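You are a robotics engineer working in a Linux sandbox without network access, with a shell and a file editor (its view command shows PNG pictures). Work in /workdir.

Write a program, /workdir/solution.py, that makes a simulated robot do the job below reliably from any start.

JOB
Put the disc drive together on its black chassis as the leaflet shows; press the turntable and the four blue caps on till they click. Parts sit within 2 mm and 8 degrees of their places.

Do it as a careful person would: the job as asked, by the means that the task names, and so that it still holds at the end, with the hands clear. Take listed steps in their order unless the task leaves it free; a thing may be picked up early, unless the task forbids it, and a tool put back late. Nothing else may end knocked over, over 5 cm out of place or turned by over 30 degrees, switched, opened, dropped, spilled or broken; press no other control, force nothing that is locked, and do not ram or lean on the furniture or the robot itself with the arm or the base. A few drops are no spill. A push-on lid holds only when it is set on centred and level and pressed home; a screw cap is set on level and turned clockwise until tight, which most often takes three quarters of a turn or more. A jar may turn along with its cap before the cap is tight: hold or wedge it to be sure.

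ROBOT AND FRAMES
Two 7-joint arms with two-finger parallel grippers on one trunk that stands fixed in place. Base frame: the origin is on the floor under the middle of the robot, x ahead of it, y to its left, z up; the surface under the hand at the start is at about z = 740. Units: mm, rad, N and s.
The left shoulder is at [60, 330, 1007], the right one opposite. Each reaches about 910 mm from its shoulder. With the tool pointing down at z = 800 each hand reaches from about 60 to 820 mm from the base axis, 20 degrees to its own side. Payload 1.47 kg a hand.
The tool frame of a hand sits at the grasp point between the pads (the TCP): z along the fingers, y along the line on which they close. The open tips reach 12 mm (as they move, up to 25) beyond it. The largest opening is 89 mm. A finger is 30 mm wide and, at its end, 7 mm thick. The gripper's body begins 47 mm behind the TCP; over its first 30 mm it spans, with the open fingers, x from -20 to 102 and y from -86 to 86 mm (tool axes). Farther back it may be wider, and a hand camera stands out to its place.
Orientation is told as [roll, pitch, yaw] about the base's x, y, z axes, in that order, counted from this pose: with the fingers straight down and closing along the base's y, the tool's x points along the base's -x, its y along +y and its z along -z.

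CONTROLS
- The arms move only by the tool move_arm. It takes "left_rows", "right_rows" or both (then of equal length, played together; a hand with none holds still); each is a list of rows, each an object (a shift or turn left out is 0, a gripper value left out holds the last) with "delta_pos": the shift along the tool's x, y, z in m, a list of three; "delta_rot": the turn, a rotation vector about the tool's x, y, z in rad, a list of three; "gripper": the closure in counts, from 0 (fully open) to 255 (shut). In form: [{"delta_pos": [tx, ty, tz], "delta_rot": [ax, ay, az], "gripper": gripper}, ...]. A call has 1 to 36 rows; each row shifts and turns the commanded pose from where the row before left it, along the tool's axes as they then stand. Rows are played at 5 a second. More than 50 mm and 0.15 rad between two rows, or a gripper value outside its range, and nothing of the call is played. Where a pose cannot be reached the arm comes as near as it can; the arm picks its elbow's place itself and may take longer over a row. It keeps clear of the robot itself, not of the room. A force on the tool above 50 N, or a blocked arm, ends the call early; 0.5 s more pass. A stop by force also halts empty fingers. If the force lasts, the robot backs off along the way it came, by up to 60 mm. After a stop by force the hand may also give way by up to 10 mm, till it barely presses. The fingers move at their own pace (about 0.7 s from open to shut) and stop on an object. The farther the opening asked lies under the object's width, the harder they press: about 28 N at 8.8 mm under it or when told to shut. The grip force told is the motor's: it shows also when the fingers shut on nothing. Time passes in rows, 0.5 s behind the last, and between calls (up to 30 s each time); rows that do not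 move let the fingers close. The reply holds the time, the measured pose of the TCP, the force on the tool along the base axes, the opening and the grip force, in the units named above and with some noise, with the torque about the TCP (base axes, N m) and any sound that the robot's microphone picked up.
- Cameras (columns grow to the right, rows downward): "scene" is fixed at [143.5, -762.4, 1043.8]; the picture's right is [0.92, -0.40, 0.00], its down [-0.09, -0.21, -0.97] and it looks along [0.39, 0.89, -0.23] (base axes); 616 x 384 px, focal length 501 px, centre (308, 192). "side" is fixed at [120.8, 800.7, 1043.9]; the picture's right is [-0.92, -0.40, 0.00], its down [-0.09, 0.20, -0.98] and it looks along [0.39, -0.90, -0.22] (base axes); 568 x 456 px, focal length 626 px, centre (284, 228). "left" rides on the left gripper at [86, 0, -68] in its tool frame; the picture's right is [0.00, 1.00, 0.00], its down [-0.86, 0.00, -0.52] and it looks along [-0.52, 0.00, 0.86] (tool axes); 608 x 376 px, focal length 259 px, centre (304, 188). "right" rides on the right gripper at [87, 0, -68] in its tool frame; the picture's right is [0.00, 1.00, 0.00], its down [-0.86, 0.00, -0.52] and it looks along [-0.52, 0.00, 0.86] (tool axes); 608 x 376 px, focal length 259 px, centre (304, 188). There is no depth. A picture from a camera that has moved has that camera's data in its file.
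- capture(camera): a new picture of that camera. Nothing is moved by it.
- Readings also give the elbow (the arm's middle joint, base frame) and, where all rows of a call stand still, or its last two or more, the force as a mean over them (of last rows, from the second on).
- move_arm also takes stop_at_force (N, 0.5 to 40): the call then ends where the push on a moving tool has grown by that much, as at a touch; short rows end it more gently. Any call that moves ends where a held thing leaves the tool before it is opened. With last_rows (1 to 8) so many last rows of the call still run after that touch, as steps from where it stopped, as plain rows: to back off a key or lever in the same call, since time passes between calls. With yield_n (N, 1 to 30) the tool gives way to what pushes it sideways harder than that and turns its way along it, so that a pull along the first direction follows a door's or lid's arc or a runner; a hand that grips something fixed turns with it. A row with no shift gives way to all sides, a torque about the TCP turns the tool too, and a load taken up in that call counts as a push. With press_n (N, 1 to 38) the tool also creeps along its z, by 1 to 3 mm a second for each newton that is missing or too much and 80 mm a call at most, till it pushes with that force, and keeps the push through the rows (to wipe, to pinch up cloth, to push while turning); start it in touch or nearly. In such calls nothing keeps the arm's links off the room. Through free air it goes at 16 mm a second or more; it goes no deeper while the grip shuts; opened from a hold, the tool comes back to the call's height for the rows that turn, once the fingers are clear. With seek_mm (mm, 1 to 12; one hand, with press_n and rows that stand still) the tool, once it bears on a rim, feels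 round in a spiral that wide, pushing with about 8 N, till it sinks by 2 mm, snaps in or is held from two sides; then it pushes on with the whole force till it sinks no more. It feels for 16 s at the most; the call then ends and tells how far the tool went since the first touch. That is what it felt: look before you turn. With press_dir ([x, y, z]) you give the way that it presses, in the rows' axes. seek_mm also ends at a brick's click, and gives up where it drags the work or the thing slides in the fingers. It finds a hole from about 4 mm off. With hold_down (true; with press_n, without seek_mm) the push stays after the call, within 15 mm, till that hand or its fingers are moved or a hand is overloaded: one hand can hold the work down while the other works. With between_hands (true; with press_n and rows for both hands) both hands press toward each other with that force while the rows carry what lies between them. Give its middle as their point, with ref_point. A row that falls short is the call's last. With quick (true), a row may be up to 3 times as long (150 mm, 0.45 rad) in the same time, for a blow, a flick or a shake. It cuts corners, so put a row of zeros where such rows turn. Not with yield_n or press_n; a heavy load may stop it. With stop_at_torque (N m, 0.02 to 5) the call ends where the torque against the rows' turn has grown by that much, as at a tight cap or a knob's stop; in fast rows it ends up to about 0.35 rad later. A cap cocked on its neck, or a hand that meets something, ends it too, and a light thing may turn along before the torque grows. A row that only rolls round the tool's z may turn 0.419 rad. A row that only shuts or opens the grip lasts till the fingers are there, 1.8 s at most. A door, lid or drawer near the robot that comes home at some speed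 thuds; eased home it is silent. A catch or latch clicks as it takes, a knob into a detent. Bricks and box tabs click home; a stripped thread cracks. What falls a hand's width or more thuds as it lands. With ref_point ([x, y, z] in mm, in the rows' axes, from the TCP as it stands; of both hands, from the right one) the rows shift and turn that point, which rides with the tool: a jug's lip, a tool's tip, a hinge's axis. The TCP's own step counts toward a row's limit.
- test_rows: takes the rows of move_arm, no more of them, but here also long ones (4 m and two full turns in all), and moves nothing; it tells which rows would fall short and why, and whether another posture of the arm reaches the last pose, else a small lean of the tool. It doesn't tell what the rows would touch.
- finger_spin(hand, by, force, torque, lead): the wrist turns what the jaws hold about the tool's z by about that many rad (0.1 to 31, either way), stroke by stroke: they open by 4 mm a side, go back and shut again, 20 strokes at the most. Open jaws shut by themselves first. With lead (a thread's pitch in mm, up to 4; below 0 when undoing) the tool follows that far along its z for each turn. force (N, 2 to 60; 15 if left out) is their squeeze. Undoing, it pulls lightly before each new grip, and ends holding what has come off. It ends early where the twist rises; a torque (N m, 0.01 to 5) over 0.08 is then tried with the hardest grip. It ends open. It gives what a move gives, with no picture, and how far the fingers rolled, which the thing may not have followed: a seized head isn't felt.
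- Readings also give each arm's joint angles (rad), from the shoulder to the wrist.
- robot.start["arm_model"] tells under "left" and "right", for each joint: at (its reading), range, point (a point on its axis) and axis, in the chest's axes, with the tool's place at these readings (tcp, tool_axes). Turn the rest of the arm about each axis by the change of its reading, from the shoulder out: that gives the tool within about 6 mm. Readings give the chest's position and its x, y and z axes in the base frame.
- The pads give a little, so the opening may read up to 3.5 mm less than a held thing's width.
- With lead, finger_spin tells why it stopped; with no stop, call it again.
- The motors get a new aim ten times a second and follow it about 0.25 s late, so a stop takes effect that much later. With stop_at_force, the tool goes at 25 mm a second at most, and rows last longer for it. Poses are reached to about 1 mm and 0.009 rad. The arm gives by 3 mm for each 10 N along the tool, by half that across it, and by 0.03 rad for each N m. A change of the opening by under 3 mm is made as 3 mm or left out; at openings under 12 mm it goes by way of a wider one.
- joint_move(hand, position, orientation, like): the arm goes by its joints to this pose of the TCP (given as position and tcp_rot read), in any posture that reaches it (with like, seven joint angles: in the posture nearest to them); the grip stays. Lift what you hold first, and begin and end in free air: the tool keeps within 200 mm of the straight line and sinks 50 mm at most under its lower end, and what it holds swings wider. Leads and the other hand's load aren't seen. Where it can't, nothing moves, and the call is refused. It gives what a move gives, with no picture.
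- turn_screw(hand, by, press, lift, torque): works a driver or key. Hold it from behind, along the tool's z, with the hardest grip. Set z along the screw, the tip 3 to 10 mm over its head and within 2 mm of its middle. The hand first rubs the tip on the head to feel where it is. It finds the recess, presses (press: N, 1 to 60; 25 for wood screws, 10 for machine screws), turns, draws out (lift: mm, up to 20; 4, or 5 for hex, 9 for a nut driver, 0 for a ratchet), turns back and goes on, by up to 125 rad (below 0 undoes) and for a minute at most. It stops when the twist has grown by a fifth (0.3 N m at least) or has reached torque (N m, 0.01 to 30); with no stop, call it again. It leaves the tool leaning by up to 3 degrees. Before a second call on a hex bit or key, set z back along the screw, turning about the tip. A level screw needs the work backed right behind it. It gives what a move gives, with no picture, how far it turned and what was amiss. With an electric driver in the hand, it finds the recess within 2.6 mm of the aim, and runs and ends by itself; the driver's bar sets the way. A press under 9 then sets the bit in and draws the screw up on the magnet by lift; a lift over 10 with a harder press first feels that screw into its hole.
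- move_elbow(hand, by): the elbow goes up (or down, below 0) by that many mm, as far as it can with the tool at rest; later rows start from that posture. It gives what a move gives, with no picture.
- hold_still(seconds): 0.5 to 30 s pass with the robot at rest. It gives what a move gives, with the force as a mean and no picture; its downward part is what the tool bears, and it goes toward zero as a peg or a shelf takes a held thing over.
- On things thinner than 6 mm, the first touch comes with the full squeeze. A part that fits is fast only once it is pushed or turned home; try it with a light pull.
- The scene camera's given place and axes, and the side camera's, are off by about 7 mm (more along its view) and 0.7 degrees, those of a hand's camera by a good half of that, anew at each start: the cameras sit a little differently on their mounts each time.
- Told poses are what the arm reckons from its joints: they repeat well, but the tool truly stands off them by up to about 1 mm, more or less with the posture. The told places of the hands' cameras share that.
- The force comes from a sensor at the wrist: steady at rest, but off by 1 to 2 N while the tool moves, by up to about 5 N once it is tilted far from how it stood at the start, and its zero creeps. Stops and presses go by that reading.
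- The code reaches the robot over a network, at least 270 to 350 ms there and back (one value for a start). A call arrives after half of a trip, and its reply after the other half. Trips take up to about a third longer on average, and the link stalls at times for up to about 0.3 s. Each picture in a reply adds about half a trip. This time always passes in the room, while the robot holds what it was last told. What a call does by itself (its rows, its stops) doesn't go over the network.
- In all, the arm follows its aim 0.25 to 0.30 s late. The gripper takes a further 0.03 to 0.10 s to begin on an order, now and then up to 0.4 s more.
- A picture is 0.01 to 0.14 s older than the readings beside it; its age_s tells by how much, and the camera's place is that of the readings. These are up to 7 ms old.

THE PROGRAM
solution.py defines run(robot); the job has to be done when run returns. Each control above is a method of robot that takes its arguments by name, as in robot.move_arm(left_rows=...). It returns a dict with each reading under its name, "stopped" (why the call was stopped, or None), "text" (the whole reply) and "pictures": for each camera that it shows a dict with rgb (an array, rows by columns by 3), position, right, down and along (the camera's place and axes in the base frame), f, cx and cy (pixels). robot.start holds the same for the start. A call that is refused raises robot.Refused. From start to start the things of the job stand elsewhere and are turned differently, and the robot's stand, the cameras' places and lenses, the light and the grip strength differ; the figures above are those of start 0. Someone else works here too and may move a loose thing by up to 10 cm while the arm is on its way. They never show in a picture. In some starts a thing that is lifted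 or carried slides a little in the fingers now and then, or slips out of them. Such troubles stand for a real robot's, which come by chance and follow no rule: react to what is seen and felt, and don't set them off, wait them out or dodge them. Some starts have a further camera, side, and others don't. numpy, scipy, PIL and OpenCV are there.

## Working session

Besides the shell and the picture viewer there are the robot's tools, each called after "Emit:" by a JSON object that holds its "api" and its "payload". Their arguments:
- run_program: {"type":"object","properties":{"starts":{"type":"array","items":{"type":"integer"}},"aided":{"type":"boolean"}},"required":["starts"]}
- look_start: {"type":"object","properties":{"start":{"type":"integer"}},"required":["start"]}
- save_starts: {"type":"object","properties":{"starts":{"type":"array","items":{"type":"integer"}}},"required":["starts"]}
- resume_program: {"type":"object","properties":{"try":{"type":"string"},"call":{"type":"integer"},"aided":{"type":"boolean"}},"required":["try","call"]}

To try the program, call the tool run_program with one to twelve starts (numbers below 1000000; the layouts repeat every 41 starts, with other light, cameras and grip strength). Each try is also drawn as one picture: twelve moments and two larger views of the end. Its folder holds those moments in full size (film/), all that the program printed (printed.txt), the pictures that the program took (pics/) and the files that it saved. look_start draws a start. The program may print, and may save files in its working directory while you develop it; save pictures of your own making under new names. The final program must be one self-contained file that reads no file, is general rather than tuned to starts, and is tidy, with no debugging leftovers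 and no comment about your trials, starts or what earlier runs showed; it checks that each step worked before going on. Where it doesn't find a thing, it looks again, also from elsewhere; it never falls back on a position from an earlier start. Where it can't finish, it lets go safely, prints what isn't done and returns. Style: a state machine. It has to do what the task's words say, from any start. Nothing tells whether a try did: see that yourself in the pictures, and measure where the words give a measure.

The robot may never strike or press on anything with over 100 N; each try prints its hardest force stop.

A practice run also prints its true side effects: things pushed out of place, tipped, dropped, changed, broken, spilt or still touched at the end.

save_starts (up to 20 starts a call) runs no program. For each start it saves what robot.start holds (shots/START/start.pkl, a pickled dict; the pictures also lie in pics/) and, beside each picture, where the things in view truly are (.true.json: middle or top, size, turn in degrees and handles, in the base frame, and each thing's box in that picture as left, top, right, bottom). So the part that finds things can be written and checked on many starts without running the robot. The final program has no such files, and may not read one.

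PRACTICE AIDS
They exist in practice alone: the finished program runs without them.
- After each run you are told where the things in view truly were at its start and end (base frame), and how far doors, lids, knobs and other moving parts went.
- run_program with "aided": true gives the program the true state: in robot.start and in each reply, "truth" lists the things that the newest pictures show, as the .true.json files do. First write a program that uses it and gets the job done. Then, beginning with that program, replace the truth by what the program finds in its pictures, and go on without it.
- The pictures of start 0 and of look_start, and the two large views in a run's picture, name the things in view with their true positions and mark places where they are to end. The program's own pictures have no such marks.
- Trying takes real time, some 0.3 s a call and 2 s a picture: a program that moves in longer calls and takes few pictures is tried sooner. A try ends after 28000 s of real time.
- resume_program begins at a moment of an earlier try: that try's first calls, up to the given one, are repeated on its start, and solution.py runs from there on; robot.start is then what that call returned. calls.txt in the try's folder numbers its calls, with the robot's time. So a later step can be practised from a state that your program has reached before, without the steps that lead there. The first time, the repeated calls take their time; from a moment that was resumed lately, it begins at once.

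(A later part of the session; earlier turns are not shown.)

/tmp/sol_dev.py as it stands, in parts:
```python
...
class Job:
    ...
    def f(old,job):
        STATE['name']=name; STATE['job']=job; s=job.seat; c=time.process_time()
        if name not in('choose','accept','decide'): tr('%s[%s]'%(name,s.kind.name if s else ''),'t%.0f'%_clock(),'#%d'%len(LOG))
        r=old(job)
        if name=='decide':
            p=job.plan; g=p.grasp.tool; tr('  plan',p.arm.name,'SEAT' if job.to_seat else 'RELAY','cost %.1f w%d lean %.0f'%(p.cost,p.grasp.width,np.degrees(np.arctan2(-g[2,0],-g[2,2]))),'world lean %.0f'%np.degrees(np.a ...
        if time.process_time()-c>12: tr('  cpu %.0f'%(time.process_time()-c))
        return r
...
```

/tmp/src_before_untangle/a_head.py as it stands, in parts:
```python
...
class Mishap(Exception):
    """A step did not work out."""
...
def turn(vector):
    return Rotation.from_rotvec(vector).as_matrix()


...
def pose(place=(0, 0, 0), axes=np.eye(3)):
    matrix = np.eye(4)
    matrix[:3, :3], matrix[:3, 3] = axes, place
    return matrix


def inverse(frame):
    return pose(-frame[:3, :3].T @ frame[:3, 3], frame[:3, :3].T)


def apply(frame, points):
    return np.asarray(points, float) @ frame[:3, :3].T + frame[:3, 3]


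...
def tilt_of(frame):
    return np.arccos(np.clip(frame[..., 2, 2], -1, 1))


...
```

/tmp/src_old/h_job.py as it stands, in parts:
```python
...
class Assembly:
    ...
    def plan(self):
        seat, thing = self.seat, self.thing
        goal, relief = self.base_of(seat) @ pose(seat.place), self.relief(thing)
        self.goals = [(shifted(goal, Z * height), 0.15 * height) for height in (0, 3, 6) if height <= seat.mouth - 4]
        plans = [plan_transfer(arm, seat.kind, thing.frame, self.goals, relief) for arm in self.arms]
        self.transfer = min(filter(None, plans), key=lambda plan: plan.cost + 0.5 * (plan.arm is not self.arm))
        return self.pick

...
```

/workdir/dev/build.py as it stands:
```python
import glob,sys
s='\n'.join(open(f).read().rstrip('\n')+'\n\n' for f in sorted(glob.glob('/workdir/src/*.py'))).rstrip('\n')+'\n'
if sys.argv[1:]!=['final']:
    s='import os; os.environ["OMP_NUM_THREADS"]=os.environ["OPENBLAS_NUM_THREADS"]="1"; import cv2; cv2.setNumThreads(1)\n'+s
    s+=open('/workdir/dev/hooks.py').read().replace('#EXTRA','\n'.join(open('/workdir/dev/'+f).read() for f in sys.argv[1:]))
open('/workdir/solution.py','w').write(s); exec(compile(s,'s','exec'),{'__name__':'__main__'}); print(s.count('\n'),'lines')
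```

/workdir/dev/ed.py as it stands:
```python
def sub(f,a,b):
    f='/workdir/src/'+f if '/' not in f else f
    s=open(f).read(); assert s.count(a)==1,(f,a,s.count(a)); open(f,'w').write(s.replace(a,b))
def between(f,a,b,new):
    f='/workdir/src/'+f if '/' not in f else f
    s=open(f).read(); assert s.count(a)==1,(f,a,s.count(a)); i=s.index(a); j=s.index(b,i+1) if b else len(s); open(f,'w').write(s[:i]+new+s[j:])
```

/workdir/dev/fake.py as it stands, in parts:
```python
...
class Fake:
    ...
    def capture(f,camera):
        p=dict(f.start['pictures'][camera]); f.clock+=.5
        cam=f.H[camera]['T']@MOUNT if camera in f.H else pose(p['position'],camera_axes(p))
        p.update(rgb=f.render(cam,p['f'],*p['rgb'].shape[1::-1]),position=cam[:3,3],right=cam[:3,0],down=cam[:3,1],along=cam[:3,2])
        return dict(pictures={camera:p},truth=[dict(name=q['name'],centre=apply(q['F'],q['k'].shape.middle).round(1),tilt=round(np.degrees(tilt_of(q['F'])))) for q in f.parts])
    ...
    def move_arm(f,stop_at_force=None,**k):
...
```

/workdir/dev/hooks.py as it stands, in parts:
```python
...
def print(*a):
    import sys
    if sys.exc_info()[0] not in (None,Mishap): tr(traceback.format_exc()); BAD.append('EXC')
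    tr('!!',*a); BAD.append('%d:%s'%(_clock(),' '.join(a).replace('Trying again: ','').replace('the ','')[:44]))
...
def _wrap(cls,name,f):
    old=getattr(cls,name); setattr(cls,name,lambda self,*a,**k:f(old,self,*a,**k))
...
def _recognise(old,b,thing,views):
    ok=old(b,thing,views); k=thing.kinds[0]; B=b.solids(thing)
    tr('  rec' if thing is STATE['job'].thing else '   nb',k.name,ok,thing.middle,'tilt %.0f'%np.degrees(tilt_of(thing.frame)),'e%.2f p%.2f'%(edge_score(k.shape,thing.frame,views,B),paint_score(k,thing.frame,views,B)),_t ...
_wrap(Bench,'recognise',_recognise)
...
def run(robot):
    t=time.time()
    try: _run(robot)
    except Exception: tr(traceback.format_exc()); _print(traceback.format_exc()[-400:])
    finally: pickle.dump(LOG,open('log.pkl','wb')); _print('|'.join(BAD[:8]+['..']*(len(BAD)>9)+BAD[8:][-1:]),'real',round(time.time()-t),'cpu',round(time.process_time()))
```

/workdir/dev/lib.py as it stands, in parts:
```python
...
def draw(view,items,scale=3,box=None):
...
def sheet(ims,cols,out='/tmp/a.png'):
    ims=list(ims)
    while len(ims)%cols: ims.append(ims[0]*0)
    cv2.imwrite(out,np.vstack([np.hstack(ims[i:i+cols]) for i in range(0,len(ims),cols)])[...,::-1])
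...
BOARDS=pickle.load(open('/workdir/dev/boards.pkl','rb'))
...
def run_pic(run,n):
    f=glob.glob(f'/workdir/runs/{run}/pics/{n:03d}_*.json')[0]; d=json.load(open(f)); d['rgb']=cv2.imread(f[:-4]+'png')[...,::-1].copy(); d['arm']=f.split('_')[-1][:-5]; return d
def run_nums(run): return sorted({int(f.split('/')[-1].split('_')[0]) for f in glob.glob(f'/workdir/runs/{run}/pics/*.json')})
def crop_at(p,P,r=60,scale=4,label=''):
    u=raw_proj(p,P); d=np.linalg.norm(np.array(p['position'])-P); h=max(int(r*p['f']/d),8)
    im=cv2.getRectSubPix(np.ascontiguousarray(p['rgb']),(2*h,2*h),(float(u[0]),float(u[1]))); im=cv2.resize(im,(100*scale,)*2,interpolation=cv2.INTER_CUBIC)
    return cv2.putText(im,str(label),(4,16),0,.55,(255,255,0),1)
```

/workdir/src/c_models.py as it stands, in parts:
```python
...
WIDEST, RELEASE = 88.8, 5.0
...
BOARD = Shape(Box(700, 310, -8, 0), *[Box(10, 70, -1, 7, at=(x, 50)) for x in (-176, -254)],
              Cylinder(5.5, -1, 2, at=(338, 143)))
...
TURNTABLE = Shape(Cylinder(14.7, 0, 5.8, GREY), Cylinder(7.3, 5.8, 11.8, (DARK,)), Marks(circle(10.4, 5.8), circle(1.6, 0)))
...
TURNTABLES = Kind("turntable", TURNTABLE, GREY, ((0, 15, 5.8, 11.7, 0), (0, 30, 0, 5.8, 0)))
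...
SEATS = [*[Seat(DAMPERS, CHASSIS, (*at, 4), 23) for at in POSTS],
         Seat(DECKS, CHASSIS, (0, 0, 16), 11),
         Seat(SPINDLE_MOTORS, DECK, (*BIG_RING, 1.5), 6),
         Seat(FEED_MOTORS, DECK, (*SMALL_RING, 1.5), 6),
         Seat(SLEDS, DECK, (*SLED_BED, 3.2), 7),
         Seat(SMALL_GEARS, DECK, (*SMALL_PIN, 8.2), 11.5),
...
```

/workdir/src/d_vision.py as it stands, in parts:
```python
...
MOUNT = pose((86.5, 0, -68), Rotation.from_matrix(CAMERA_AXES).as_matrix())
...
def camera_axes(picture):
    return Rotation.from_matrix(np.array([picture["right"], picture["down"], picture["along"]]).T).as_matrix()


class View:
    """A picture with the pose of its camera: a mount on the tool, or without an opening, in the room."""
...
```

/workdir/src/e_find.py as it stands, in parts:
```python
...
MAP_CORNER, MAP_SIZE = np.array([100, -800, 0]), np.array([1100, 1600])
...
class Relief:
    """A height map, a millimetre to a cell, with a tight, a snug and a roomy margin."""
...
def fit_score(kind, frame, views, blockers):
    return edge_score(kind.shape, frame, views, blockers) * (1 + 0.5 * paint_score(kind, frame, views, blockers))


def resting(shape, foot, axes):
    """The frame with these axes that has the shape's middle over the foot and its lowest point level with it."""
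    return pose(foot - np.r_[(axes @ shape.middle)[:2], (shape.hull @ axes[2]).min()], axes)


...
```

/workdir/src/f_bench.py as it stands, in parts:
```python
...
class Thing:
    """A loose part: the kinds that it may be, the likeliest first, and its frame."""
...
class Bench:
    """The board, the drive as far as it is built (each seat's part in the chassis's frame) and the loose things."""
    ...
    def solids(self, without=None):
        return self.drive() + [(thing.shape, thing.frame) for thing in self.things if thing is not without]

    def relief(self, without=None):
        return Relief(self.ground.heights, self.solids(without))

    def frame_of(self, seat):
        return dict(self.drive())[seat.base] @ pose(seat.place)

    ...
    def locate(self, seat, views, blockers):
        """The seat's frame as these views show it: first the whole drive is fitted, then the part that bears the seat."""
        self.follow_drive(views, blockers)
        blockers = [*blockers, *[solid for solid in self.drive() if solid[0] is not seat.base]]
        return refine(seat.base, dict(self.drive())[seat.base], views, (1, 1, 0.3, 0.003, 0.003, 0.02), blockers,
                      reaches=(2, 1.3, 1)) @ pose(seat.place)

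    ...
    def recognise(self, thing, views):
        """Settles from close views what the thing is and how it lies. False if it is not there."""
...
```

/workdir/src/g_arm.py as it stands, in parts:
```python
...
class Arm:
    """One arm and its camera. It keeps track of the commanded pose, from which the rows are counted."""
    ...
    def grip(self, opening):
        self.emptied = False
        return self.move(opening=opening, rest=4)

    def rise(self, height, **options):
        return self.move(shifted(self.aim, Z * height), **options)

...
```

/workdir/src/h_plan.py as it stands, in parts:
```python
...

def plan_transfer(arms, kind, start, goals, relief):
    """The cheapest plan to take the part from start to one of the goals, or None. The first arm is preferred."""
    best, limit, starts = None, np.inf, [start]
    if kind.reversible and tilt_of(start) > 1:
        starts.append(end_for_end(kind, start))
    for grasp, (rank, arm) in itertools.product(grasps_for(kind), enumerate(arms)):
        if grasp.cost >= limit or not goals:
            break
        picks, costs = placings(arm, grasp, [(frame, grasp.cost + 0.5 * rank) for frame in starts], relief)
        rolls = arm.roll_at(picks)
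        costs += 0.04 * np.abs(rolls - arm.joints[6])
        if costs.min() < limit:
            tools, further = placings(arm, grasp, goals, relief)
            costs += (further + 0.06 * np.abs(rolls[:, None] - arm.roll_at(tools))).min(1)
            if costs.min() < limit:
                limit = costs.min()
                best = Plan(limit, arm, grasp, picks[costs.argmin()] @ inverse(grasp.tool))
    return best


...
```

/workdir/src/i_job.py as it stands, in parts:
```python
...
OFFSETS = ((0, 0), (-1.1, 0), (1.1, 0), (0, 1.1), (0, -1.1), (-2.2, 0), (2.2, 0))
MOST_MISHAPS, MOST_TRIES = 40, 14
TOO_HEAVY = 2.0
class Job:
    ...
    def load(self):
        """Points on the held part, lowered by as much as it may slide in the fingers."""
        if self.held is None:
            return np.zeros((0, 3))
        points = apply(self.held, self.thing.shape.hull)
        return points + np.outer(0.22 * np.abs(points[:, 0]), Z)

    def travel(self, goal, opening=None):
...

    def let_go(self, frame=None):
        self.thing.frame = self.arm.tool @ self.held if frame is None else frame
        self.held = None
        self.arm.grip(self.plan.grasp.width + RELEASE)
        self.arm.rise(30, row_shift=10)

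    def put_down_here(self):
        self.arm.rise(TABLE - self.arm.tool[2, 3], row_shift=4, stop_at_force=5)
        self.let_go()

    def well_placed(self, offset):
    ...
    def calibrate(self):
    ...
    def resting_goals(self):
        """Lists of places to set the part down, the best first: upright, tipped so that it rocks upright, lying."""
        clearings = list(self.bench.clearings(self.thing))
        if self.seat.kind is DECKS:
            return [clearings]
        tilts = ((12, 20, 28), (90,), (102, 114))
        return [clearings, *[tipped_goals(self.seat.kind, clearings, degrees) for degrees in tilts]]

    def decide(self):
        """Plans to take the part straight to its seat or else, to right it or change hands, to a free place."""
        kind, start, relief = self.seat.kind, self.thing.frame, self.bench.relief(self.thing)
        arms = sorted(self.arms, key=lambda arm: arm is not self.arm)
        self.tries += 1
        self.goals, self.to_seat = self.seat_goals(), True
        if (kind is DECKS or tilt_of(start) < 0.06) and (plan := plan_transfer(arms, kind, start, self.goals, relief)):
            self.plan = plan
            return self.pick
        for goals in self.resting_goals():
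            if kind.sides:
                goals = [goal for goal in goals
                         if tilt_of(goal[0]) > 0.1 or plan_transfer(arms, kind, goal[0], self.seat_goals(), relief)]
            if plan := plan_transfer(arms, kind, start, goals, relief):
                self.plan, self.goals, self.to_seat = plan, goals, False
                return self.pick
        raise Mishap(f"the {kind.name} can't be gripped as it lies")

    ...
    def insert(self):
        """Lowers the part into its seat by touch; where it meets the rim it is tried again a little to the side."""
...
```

View /tmp/a.png

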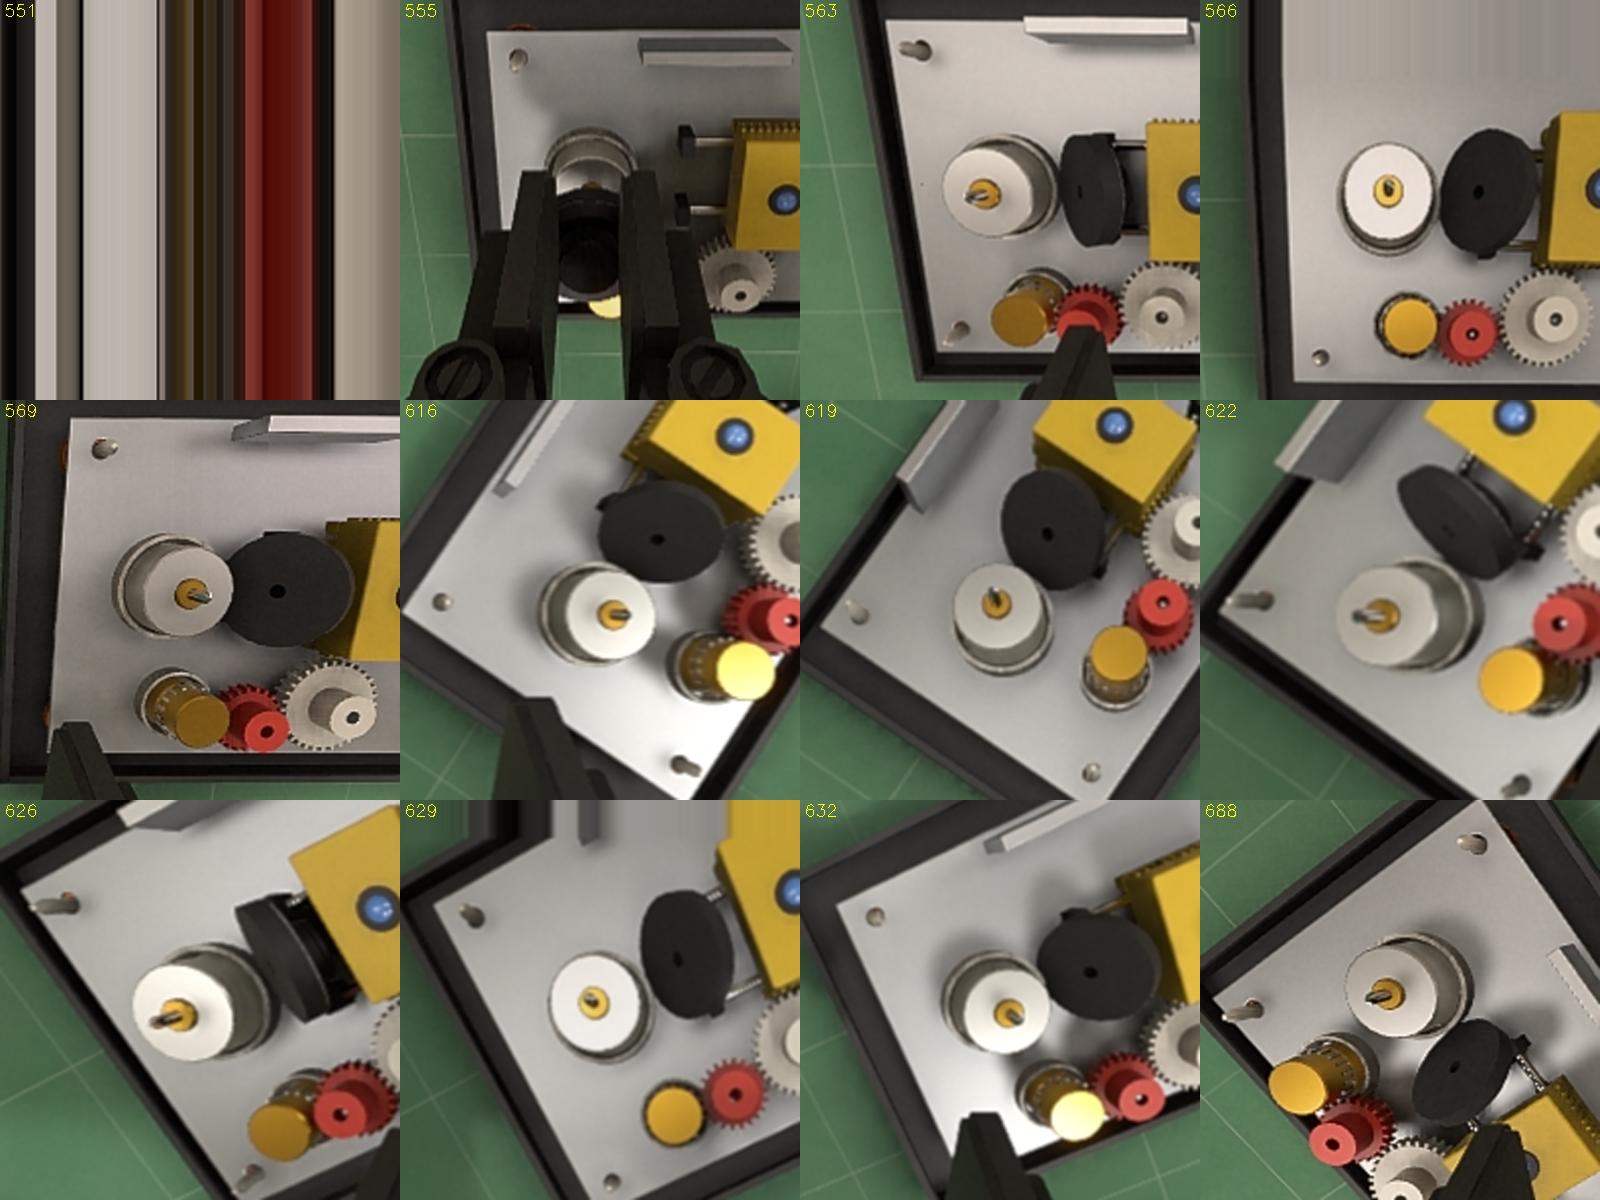

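```bash
cd /workdir; sed -n 538,556p runs/021_start366/calls.txt | tr '\n' ';'; rm -f /tmp/a.png; python - <<'E'
exec(open('dev/lib.py').read())
run='021_start366'
ims=[]
for n in (524,528,547,551,555):
    p=run_pic(run,n); R=camera_axes(p)@MOUNT[:3,:3].T; tcp=np.array(p['position'])-R@MOUNT[:3,3]
    print(n,tcp,R[:,2],R[:,0])
    ims.append(crop_at(p,tcp+R[:,2]*25,45,5,n))
ims.append(crop_at(run_pic(run,540),np.array([589,-78,754.]),35,5,540))
sheet(ims,3)
E
```

```text
538 854.0 s capture;539 854.5 s test_rows;540 856.9 s move_arm;541 857.2 s capture;542 857.8 s test_rows;543 860.2 s move_arm;544 860.4 s capture;545 860.9 s test_rows;546 864.3 s move_arm;547 865.7 s move_elbow;548 866.0 s test_rows;549 870.2 s move_arm;550 870.5 s capture;551 871.0 s test_rows;552 873.6 s move_arm;553 873.9 s capture;554 874.4 s test_rows;555 877.0 s move_arm;556 877.3 s capture;524 [ 518.9  -238.33  802.88] [ 0.36  0.01 -0.93] [0.93 0.02 0.36]
528 [ 518.01 -238.28  776.97] [ 0.36  0.01 -0.93] [0.93 0.02 0.36]
547 [600.4  -79.28 809.02] [ 0.18  0.02 -0.98] [0.98 0.11 0.18]
551 [599.76 -79.56 782.58] [ 0.18  0.02 -0.98] [0.98 0.11 0.18]
555 [745.01 -64.42 839.43] [ 0.17 -0.   -0.98] [ 0.98 -0.01  0.17]
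```

View /tmp/a.png

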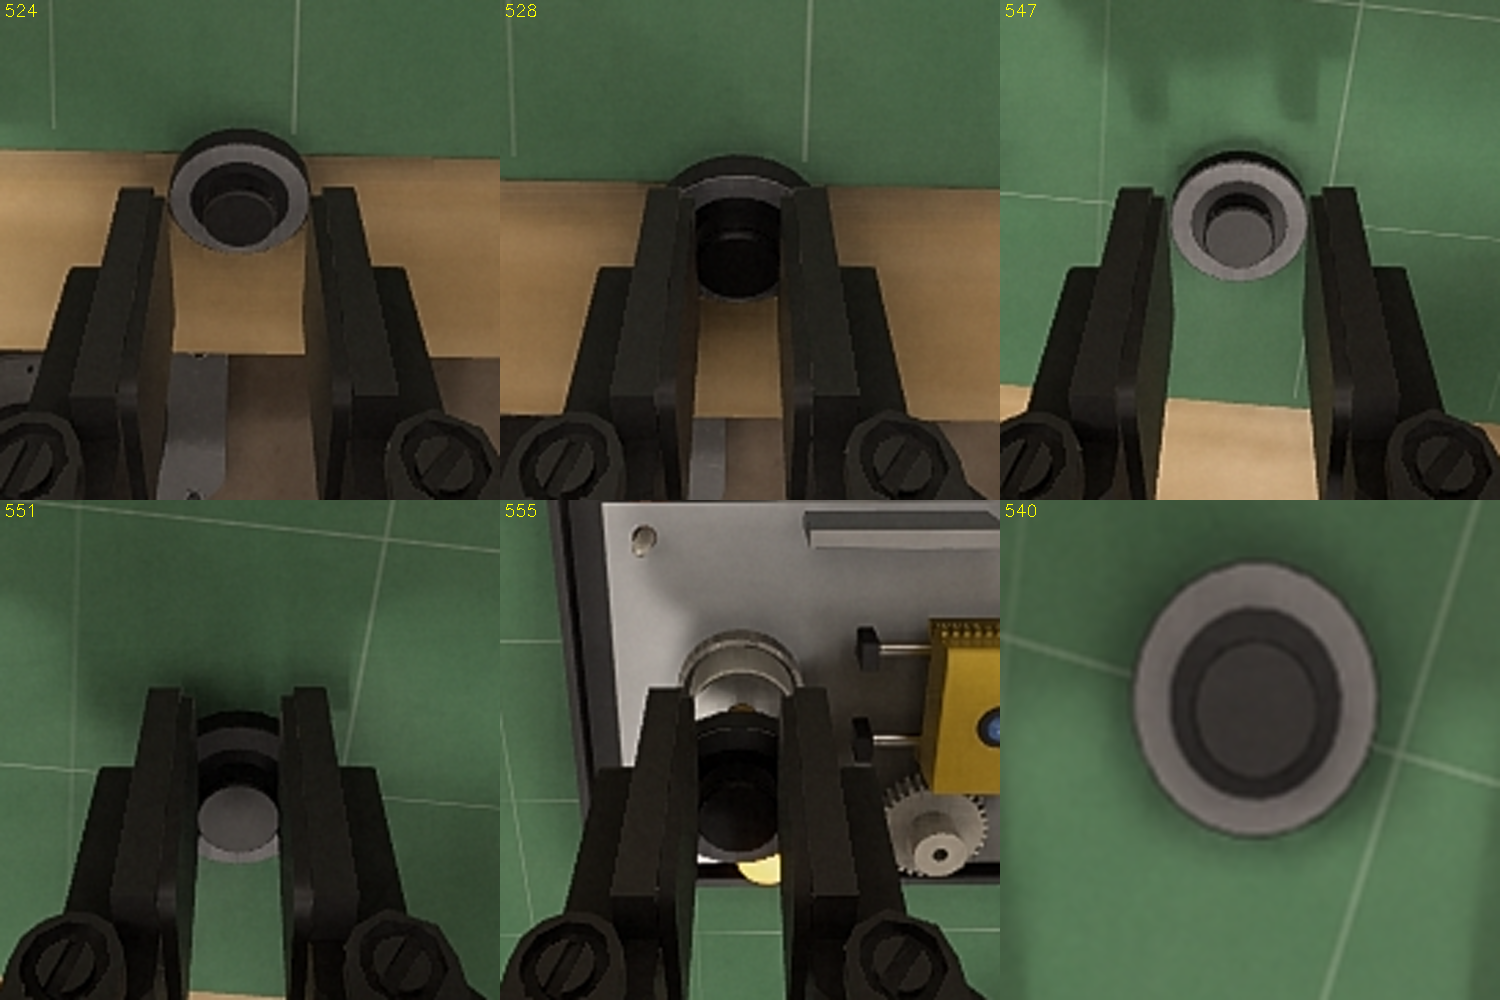

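```bash
cd /workdir; python - <<'E'
L=[l.split() for l in open('runs/021_start366/calls.txt')]
print(L[:3])
import glob
N=sorted({int(f.split('/')[-1].split('_')[0]) for f in glob.glob('runs/021_start366/pics/*.json')})
caps=[i for i,l in enumerate(L) if l[-1]=='capture']
N=[n for n in N if n>0]
print(len(N),len(caps))
for n,i in zip(N,caps):
    if 545<n<565: print(n,L[i])
i=[i for n,i in zip(N,caps) if n==555][0]
for l in L[i-6:i+12]: print(l)
E
```

```text
[['1', '0.2', 's', 'capture'], ['2', '0.7', 's', 'capture'], ['3', '1.1', 's', 'capture']]
468 468
547 ['501', '790.8', 's', 'capture']
551 ['505', '796.1', 's', 'capture']
555 ['509', '801.9', 's', 'capture']
563 ['517', '816.4', 's', 'capture']
['503', '793.8', 's', 'move_arm']
['504', '795.8', 's', 'move_arm']
['505', '796.1', 's', 'capture']
['506', '798.9', 's', 'move_arm']
['507', '799.2', 's', 'test_rows']
['508', '801.7', 's', 'move_arm']
['509', '801.9', 's', 'capture']
['510', '804.4', 's', 'move_arm']
['511', '805.8', 's', 'move_arm']
['512', '809.0', 's', 'move_arm']
['513', '811.3', 's', 'move_arm']
['514', '813.3', 's', 'move_arm']
['515', '813.7', 's', 'test_rows']
['516', '816.1', 's', 'move_arm']
['517', '816.4', 's', 'capture']
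['518', '816.9', 's', 'test_rows']
['519', '818.9', 's', 'move_arm']
['520', '819.1', 's', 'capture']
```

```bash
cd /workdir; cat > solution.py <<'E'
import numpy as np
from scipy.spatial.transform import Rotation
def run(robot):
    def show(tag,r):
        print(tag,r['right_position'],r['right_tcp_rot'],'F',r['right_wrist_force'],'w',r['right_grip_width'],r.get('stopped'))
        c=robot.capture(camera='right')
        print('   ',[(t['name'][:7],t['centre'],t['tilt']) for t in c['truth'] if t['name'] in('turntable','spindle motor')])
    r=robot.start; show('start',r)
    R=Rotation.from_euler('xyz',r['right_tcp_rot']).as_matrix()@np.diag([-1.,1,-1])
    d=(R.T@[0,0,-0.0015]).tolist()
    for n in (2,2,2,3):
        r=robot.move_arm(right_rows=[{'delta_pos':d}]*n+[{}]*2,stop_at_force=5); show('down',r)
        if r['stopped']: break
    r=robot.move_arm(right_rows=[{'gripper':197}]*4); show('open',r)
    r=robot.move_arm(right_rows=[{'delta_pos':(R.T@[0,0,0.01]).tolist()}]*3+[{}]*2); show('up',r)
E
```

```text
(no output)
```

Emit:
{"api": "resume_program", "payload": {"try": "021_start366", "call": 511, "aided": true}}

```text
start 366: the program ran to its end; ended at 819 s after 13 calls; force stops 0; side effects: none; picture: runs/022_start366/film.png
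truly, at the start (base frame, mm): rubber damper middle [622.0, 98.0, 754.0], turned 52.0 degrees; rubber damper middle [557.0, -138.0, 754.0], turned -155.0 degrees; rubber damper middle [624.0, -157.0, 754.0], turned 11.0 degrees; rubber damper middle [538.0, -299.0, 754.0], turned 76.0 degrees; steel deck middle [730.0, 176.0, 763.0], turned 11.0 degrees; spindle motor middle [857.0, -38.0, 756.0], turned 130.0 degrees; feed motor middle [537.0, -345.0, 757.0], turned -3.0 degrees; small gear middle [702.0, -389.0, 754.0], turned -21.0 degrees; large gear middle [818.0, -358.0, 754.0], turned -86.0 degrees; laser sled middle [597.0, -438.0, 756.0], turned -93.0 degrees; retaining cap middle [723.0, -327.0, 754.0], turned -40.0 degrees; retaining cap middle [601.0, -15.0, 754.0], turned -140.0 degrees; retaining cap middle [641.0, -214.0, 754.0], turned -128.0 degrees; retaining cap middle [695.0, -204.0, 754.0], turned -105.0 degrees; turntable middle [527.0, -239.0, 750.0], turned -25.0 degrees
truly, at the end (base frame, mm): rubber damper middle [772.0, -155.0, 758.0], turned 27.0 degrees; rubber damper middle [691.0, -44.0, 758.0], turned -151.0 degrees; rubber damper middle [690.0, -154.0, 758.0], turned 16.0 degrees; rubber damper middle [773.0, -45.0, 758.0], turned 97.0 degrees; steel deck middle [732.0, -99.0, 774.0], turned -91.0 degrees; spindle motor middle [736.0, -66.0, 778.0], turned 140.0 degrees; feed motor middle [701.0, -71.0, 775.0], turned 19.0 degrees; small gear middle [699.0, -88.0, 779.0], turned 7.0 degrees; large gear middle [703.0, -111.0, 779.0], turned -109.0 degrees; laser sled middle [736.0, -121.0, 776.0], turned -91.0 degrees; retaining cap middle [723.0, -327.0, 754.0], turned -40.0 degrees; retaining cap middle [601.0, -15.0,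 754.0], turned -140.0 degrees; retaining cap middle [641.0, -214.0, 754.0], turned -128.0 degrees; retaining cap middle [695.0, -204.0, 754.0], turned -105.0 degrees; turntable middle [737.0, -66.0, 790.0], turned -17.0 degrees; drive chassis middle [731.0, -100.0, 761.0], turned -90.0 degrees
start [743.7, -65.5, 827.3] [0.002, 0.18, 3.133] F [-0.6, 0.5, 0.1] w 14.7 None
    [('spindle', [736.0, -66.0, 778.0], 0), ('turntab', [736.0, -66.0, 799.0], 0)]
down [743.9, -65.2, 824.3] [0.002, 0.18, 3.133] F [-0.3, 0.2, 0.4] w 14.7 None
    [('spindle', [736.0, -66.0, 778.0], 0), ('turntab', [736.0, -66.0, 796.0], 0)]
down [744.2, -65.2, 820.9] [0.002, 0.18, 3.133] F [-0.3, 0.4, 0.4] w 14.7 None
    [('spindle', [736.0, -66.0, 778.0], 0), ('turntab', [737.0, -66.0, 793.0], 0)]
down [743.3, -65.0, 817.9] [0.002, 0.18, 3.133] F [-0.4, 0.6, 0.3] w 14.7 None
    [('spindle', [736.0, -66.0, 778.0], 0), ('turntab', [736.0, -66.0, 790.0], 0)]
down [744.1, -64.9, 817.8] [0.002, 0.18, 3.133] F [-0.5, 0.4, 1.0] w 14.7 stopped in row 5 (right hand): the force on the tool changed by as much as was asked; the commanded pose now lies on the row's line, as far along as the tool got
    [('spindle', [736.0, -66.0, 778.0], 0), ('turntab', [737.0, -66.0, 790.0], 0)]
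open [744.2, -64.9, 817.9] [0.002, 0.18, 3.133] F [-0.4, 0.5, 0.2] w 20.5 None
    [('spindle', [736.0, -66.0, 778.0], 0), ('turntab', [737.0, -66.0, 790.0], 0)]
up [743.8, -64.8, 847.8] [0.002, 0.18, 3.133] F [-0.2, 0.3, 0.2] w 20.5 None
    [('spindle', [736.0, -66.0, 778.0], 0), ('turntab', [737.0, -66.0, 790.0], 0)]
```

```bash
cd /workdir; cat > solution.py <<'E'
import numpy as np
from scipy.spatial.transform import Rotation
def run(robot):
    def show(tag,r):
        print(tag,r['right_position'],r['right_tcp_rot'],'F',r['right_wrist_force'],'w',r['right_grip_width'],r.get('stopped'),r['text'].partition('heard')[2][:40])
        c=robot.capture(camera='right')
        print('   ',[(t['name'][:7],t['centre'],t['tilt']) for t in c['truth'] if t['name'] in('turntable','spindle motor')])
    r=robot.start; show('start',r)
    R=Rotation.from_euler('xyz',r['right_tcp_rot']).as_matrix()@np.diag([-1.,1,-1])
    r=robot.move_arm(right_rows=[{'gripper':197}]*4); show('open',r)
    r=robot.move_arm(right_rows=[{'delta_pos':(R.T@[0,0,0.01]).tolist()}]*3+[{}]*2); show('up',r)
E
```

```text
(no output)
```

Emit:
{"api": "resume_program", "payload": {"try": "021_start366", "call": 512, "aided": true}}

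```text
start 366: the program ran to its end; ended at 814 s after 5 calls; force stops 0; side effects: deck table is still touched; picture: runs/023_start366/film.png
truly, at the start (base frame, mm): rubber damper middle [622.0, 98.0, 754.0], turned 52.0 degrees; rubber damper middle [557.0, -138.0, 754.0], turned -155.0 degrees; rubber damper middle [624.0, -157.0, 754.0], turned 11.0 degrees; rubber damper middle [538.0, -299.0, 754.0], turned 76.0 degrees; steel deck middle [730.0, 176.0, 763.0], turned 11.0 degrees; spindle motor middle [857.0, -38.0, 756.0], turned 130.0 degrees; feed motor middle [537.0, -345.0, 757.0], turned -3.0 degrees; small gear middle [702.0, -389.0, 754.0], turned -21.0 degrees; large gear middle [818.0, -358.0, 754.0], turned -86.0 degrees; laser sled middle [597.0, -438.0, 756.0], turned -93.0 degrees; retaining cap middle [723.0, -327.0, 754.0], turned -40.0 degrees; retaining cap middle [601.0, -15.0, 754.0], turned -140.0 degrees; retaining cap middle [641.0, -214.0, 754.0], turned -128.0 degrees; retaining cap middle [695.0, -204.0, 754.0], turned -105.0 degrees; turntable middle [527.0, -239.0, 750.0], turned -25.0 degrees
truly, at the end (base frame, mm): rubber damper middle [772.0, -155.0, 758.0], turned 27.0 degrees; rubber damper middle [691.0, -44.0, 758.0], turned -151.0 degrees; rubber damper middle [690.0, -154.0, 758.0], turned 16.0 degrees; rubber damper middle [773.0, -45.0, 758.0], turned 97.0 degrees; steel deck middle [732.0, -100.0, 774.0], turned -91.0 degrees; spindle motor middle [736.0, -66.0, 778.0], turned 141.0 degrees; feed motor middle [701.0, -72.0, 775.0], turned 19.0 degrees; small gear middle [699.0, -88.0, 779.0], turned 7.0 degrees; large gear middle [703.0, -111.0, 779.0], turned -109.0 degrees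; laser sled middle [736.0, -121.0, 776.0], turned -91.0 degrees; retaining cap middle [723.0, -327.0, 754.0], turned -40.0 degrees; retaining cap middle [601.0, -15.0, 754.0], turned -140.0 degrees; retaining cap middle [641.0, -214.0, 754.0], turned -128.0 degrees; retaining cap middle [695.0, -204.0, 754.0], turned -105.0 degrees; turntable middle [735.0, -69.0, 819.0], turned -19.0 degrees; drive chassis middle [731.0, -100.0, 761.0], turned -90.0 degrees
start [743.5, -65.1, 817.6] [0.0, 0.181, 3.141] F [-0.8, 0.5, 3.9] w 14.7 None 
    [('spindle', [736.0, -66.0, 778.0], 0), ('turntab', [736.0, -66.0, 790.0], 0)]
open [743.6, -64.9, 816.4] [-0.002, 0.18, 3.141] F [-0.9, 0.1, 3.9] w 22.4 None 
    [('spindle', [736.0, -67.0, 779.0], 8), ('turntab', [736.0, -69.0, 791.0], 10)]
up [742.7, -65.4, 844.4] [-0.003, 0.18, 3.141] F [-0.2, 0.4, 0.3] w 22.4 None 
    [('spindle', [736.0, -66.0, 778.0], 0), ('turntab', [735.0, -69.0, 819.0], 10)]
```

```bash
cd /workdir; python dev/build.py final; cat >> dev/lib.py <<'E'
def replay(run,layout,chassis,nbuilt,ncal=3):
    """arms calibrated from an unaided run's pictures, and a bench with the first nbuilt seats filled"""
    class R: start=pickle.load(open(f'/workdir/shots/{layout}/start.pkl','rb'))
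    for h in('left','right'):
        d=json.load(open(f'/workdir/runs/{run}/pics/000_{h}.json')); d['rgb']=cv2.imread(f'/workdir/runs/{run}/pics/000_{h}.png')[...,::-1].copy(); R.start['pictures'][h]=d
    A={h:Arm(R,h) for h in('left','right')}
    def view(n,opening=60):
        p=run_pic(run,n); a=A[p['arm']]; Rm=camera_axes(p)@MOUNT[:3,:3].T
        return View(p,a.balance,pose(np.array(p['position'])-Rm@MOUNT[:3,3],Rm),a.mount,opening)
    N=[n for n in run_nums(run) if n>3]; C=pose((*chassis,748),turn(Z*-np.pi/2))
    for h in A:
        ns=[n for n in N[:2*ncal] if run_pic(run,n)['arm']==h]; A[h].calibrate([view(n,88.8) for n in ns],C)
    B=Bench.__new__(Bench); B.board=pose((*BOARDS[layout],748),C[:3,:3]); B.chassis=C; B.built={}; B.things=[]; B.drive_in_place=True
    for s in SEATS[:nbuilt]: B.built[s]=inverse(C)@B.frame_of(s)
    B.ground=Relief(np.full(MAP_SIZE,740.),[(BOARD,B.board)])
    return A,B,view
E
python - <<'E'
exec(open('dev/lib.py').read())
run='021_start366'; N=[n for n in run_nums(run) if n>560]
out=[]
for n in N:
    d=json.load(open(glob.glob(f'runs/{run}/pics/{n:03d}_*.json')[0])); p=np.array(d['position'])
    if p[2]<960: out.append('%d:%d,%d,%d'%(n,*p))
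print(' '.join(out))
E
```

```text
1705 lines
563:754,-132,917 566:705,-62,932 569:755,7,916 616:790,-23,944 619:676,-17,943 622:640,-125,943 626:718,-168,923 629:702,-77,940 632:785,-33,923 678:667,-25,936 681:707,-131,957 684:820,-127,938 688:814,-89,918 691:715,-92,935 694:680,1,917 739:791,-22,944 742:676,-17,943 745:639,-124,942 749:646,-130,894 752:676,-49,910 755:761,-53,895 804:395,141,885 807:482,149,916 810:529,73,885 857:407,319,897 860:484,373,933 863:567,328,899 909:668,-25,936 912:707,-131,958 915:819,-128,938 918:820,-91,928 921:713,-95,948 924:676,5,929 969:791,-23,943 972:677,-17,943 975:638,-124,942 978:698,-133,913 981:708,-41,930 984:799,-20,914 1032:380,159,898 1035:474,167,932 1038:526,85,898 1083:668,-26,937 1086:708,-131,957 1089:819,-127,938 1093:820,-91,928 1096:713,-94,948 1099:676,6,928 1144:791,-22,943 1147:677,-17,943 1150:639,-124,942 1153:719,-168,921 1156:703,-77,939 1160:785,-32,923 1205:669,-25,937 1208:707,-131,958 1211:819,-128,938 1214:814,-89,917 1217:714,-92,935 1220:680,1,917 1265:791,-23,944 1268:676,-16,943 1271:638,-124,942 1274:702,-128,902 1277:710,-43,918 1280:793,-23,903 1329:407,155,889 1332:490,186,921 1335:555,125,889 1380:552,151,886 1383:483,85,920 1386:394,119,885 1430:790,-22,943 1433:676,-16,942 1436:638,-125,942 1439:646,-130,894 1442:676,-50,910 1445:762,-53,895 1493:393,139,885 1496:482,147,917 1499:529,71,886 1546:553,151,885 1549:483,85,919 1552:394,118,884 1596:790,-23,944 1599:675,-17,943 1603:639,-125,942 1606:645,-129,894 1609:676,-49,910 1612:762,-52,895 1658:667,-26,936 1661:707,-131,958 1664:819,-127,937 1667:809,-116,917 1670:716,-120,933 1673:684,-31,916 1677:737,-103,936 1681:737,-105,911 1691:600,14,889 1694:581,-71,921 1697:494,-92,889 1700:606,-106,914 1704:609,-107,888 1713:599,17,887 1716:579,-69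,920 1719:492,-89,886
```

```bash
cd /workdir; rm -f /tmp/a.png; cat > /tmp/r.py <<'E'
exec(open('dev/lib.py').read())
import time
A,B,view=replay('021_start366',38,(731,-100),10)
seat=SEATS[10]; ims=[]
class J(Job):
    def __init__(s): s.arms=list(A.values()); s.arm=s.arms[1]; s.bench=B; s.seat=seat; s.tries=0
for ns in [(626,629,632),(688,691,694),(749,752,755),(978,981,984),(1667,1670,1673)]:
    V=[view(n) for n in ns]; t=time.time()
    th=Thing([TURNTABLES],resting(TURNTABLE,np.array([736,-92,768.]),turn(X*-2.3))); B.things=[th]
    B.locate(seat,V,[(th.shape,th.frame)])
    ok=B.recognise(th,V); k=th.kinds[0]
    j=J(); j.thing=th
    try: j.decide(); p=j.plan; g=p.grasp.tool; res=(p.arm.name,round(p.cost,1),p.grasp.width,round(np.degrees(np.arctan2(-g[2,0],-g[2,2]))),(p.start@g)[:3,2],round(np.degrees(tilt_of(j.goals[0][0]))))
    except Mishap as e: res=e
    print(ns,ok,th.middle,th.frame[:3,2],'tilt %.0f'%np.degrees(tilt_of(th.frame)),'score %.2f'%fit_score(k,th.frame,V,B.solids(th)),res,round(time.time()-t))
    ims+=[draw(v,[(th.shape,th.frame,B.solids(th))],4,(400,300)) for v in V]
for n in (1677,1681,1691,1694,1700,1704,1716):
    p=run_pic('021_start366',n); R=camera_axes(p)@MOUNT[:3,:3].T; tcp=np.array(p['position'])-R@MOUNT[:3,3]; print(n,tcp,R[:,2])
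sheet(ims[:9]+[crop_at(run_pic('021_start366',n),np.array(P),50,4,n)[50:350] for n,P in((1681,[736,-92,780.]),(1694,[589,-78,754.]),(1716,[589,-78,754.]))],3)
E
python /tmp/r.py
```

```text
(626, 629, 632) True [734.52 -95.57 774.84] [-0.01 -0.62 -0.78] tilt 141 score 0.52 the turntable can't be gripped as it lies 14
(688, 691, 694) True [737.02 -94.27 776.04] [-0.03 -0.62 -0.79] tilt 142 score 0.51 the turntable can't be gripped as it lies 12
(749, 752, 755) False [736.  -92.  778.9] [ 0.    0.75 -0.67] tilt 132 score 0.11 ('right', np.float64(8.9), 30, -152, array([ 0.  ,  0.35, -0.94]), 90) 8
(978, 981, 984) True [734.4  -94.6  776.37] [-0.01 -0.77 -0.64] tilt 130 score 0.57 the turntable can't be gripped as it lies 11
(1667, 1670, 1673) True [737.21 -92.91 778.33] [ 0.01 -0.75 -0.66] tilt 131 score 0.59 ('right', np.float64(10.1), 30, 75, array([-0.01,  0.83, -0.56]), 90) 11
1677 [736.86 -98.45 826.77] [ 0.    0.81 -0.58]
1681 [ 737.46 -100.77  801.27] [-0.    0.81 -0.58]
1691 [661.62 -46.76 821.63] [-0. -0. -1.]
1694 [ 642.66 -132.5   853.25] [-0. -0. -1.]
1700 [597.5  -90.17 806.34] [-0.44  0.76 -0.47]
1704 [599.09 -90.54 780.22] [-0.44  0.77 -0.47]
1716 [ 640.7  -130.61  852.35] [ 0. -0. -1.]
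```

View /tmp/a.png

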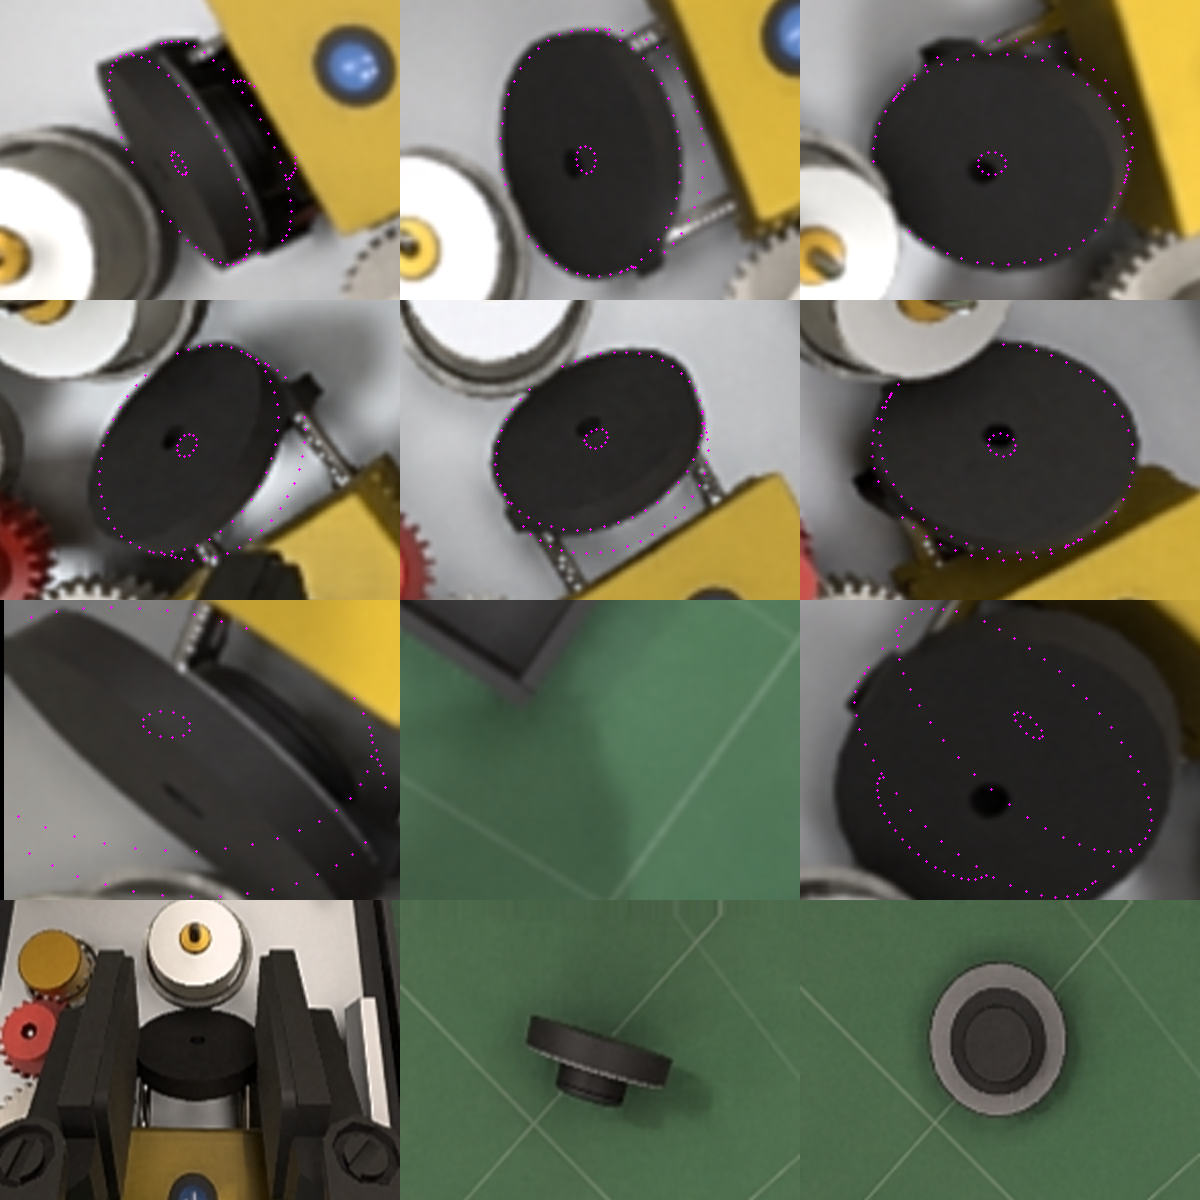

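```bash
cd /workdir; cat > /tmp/e.py <<'E'
import sys; sys.path.insert(0,'dev')
from ed import *
sub('i_job.py','MOST_MISHAPS, MOST_TRIES = 40, 14','MOST_MISHAPS, MOST_TRIES = 60, 26')
sub('i_job.py','''    def let_go(self, frame=None):
        self.thing.frame = self.arm.tool @ self.held if frame is None else frame
        self.held = None
        self.arm.grip(self.plan.grasp.width + RELEASE)
        self.arm.rise(30, row_shift=10)
''','''    def let_go(self, frame=None):
        """Takes the push off the part first, so that the opening fingers do not drag it."""
        arm = self.arm
        self.thing.frame = arm.tool @ self.held if frame is None else frame
        self.held = None
        if (sprung := (arm.tool - arm.aim)[2, 3]) > 0.8:
            arm.rise(sprung)
        arm.grip(self.plan.grasp.width + RELEASE)
        arm.rise(30, row_shift=10)
''')
sub('i_job.py','''        for goals in self.resting_goals():
            if kind.sides:
''','''        for squeeze, goals in itertools.product((0, 2.5), self.resting_goals()):
            if kind.sides:
''')
sub('i_job.py','''            if plan := plan_transfer(arms, kind, start, goals, relief):
''','''            if plan := plan_transfer(arms, kind, start, goals, relief, squeeze):
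''')
sub('h_plan.py','''def plan_transfer(arms, kind, start, goals, relief):
    """The cheapest plan to take the part from start to one of the goals, or None. The first arm is preferred."""
    best, limit, starts = None, np.inf, [start]
''','''def plan_transfer(arms, kind, start, goals, relief, squeeze=0):
    """The cheapest plan to take the part from start to one of the goals, or None. The first arm is preferred.
    At the start the fingers may come nearer to what lies under them by squeeze."""
    best, limit, starts = None, np.inf, [start]
    around = Relief(relief.heights - squeeze) if squeeze else relief
''')
sub('h_plan.py','for frame in starts], relief)','for frame in starts], around)')
E
python /tmp/e.py; python /tmp/r.py | head -5
```

```text
(626, 629, 632) True [734.52 -95.57 774.84] [-0.01 -0.62 -0.78] tilt 141 score 0.52 ('right', np.float64(9.6), 30, 90, array([ 0.02,  0.78, -0.62]), 90) 15
(688, 691, 694) True [737.02 -94.27 776.04] [-0.03 -0.62 -0.79] tilt 142 score 0.51 ('right', np.float64(10.2), 30, -120, array([ 0.02,  0.37, -0.93]), 90) 15
(749, 752, 755) False [736.  -92.  778.9] [ 0.    0.75 -0.67] tilt 132 score 0.11 ('right', np.float64(8.9), 30, -152, array([ 0.  ,  0.35, -0.94]), 90) 9
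(978, 981, 984) True [734.4  -94.6  776.37] [-0.01 -0.77 -0.64] tilt 130 score 0.57 ('right', np.float64(9.1), 30, -105, array([ 0.01,  0.42, -0.91]), 90) 13
(1667, 1670, 1673) True [737.21 -92.91 778.33] [ 0.01 -0.75 -0.66] tilt 131 score 0.59 ('right', np.float64(10.1), 30, 75, array([-0.01,  0.83, -0.56]), 90) 12
```

```bash
cd /workdir; cat > dev/x_drop.py <<'E'
DROPS={}
def _carry(old,job,frame,height):
    if not DROPS:
        rng=np.random.default_rng(int(abs(job.robot.start['left_position'][0]*1000+job.robot.start['right_position'][1]*10)))
        DROPS.update(rng=rng,seats=[int(rng.choice([1,2,3,5,6])),int(rng.choice([7,8,9])),int(rng.choice([10,10,11,12,13,14]))])
    i=SEATS.index(job.seat)
    if STATE['name']=='insert' and i in DROPS['seats']:
        DROPS['seats'].remove(i); b=job.bench
        p=frame[:3,3]*0.4+0.6*apply(b.chassis,(DROPS['rng'].uniform(-70,70),DROPS['rng'].uniform(-70,20),0)); p[2]=783 if i<5 else 798
        job.travel(pose(p,frame[:3,:3])@inverse(job.held))
        job.arm.grip(job.plan.grasp.width+14); job.arm.emptied=True
        raise Mishap('TEST drop %s'%job.seat.kind.name)
    return old(job,frame,height)
_wrap(Job,'carry',_carry)
E
sed -i "s/BAD\[:8\]+\['..'\]\*(len(BAD)>9)+BAD\[8:\]\[-1:\]/BAD[:5]+['..%d..'%len(BAD)]*(len(BAD)>6)+BAD[5:][-1:]/" dev/hooks.py; python dev/build.py && timeout 500 python dev/fake.py 38 0 1 2>&1 | tail -3; python dev/build.py x_drop.py
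```

```text
1834 lines
889:The drive is assembled. real 163 cpu 163
38 clock 890 undone []
1848 lines
```

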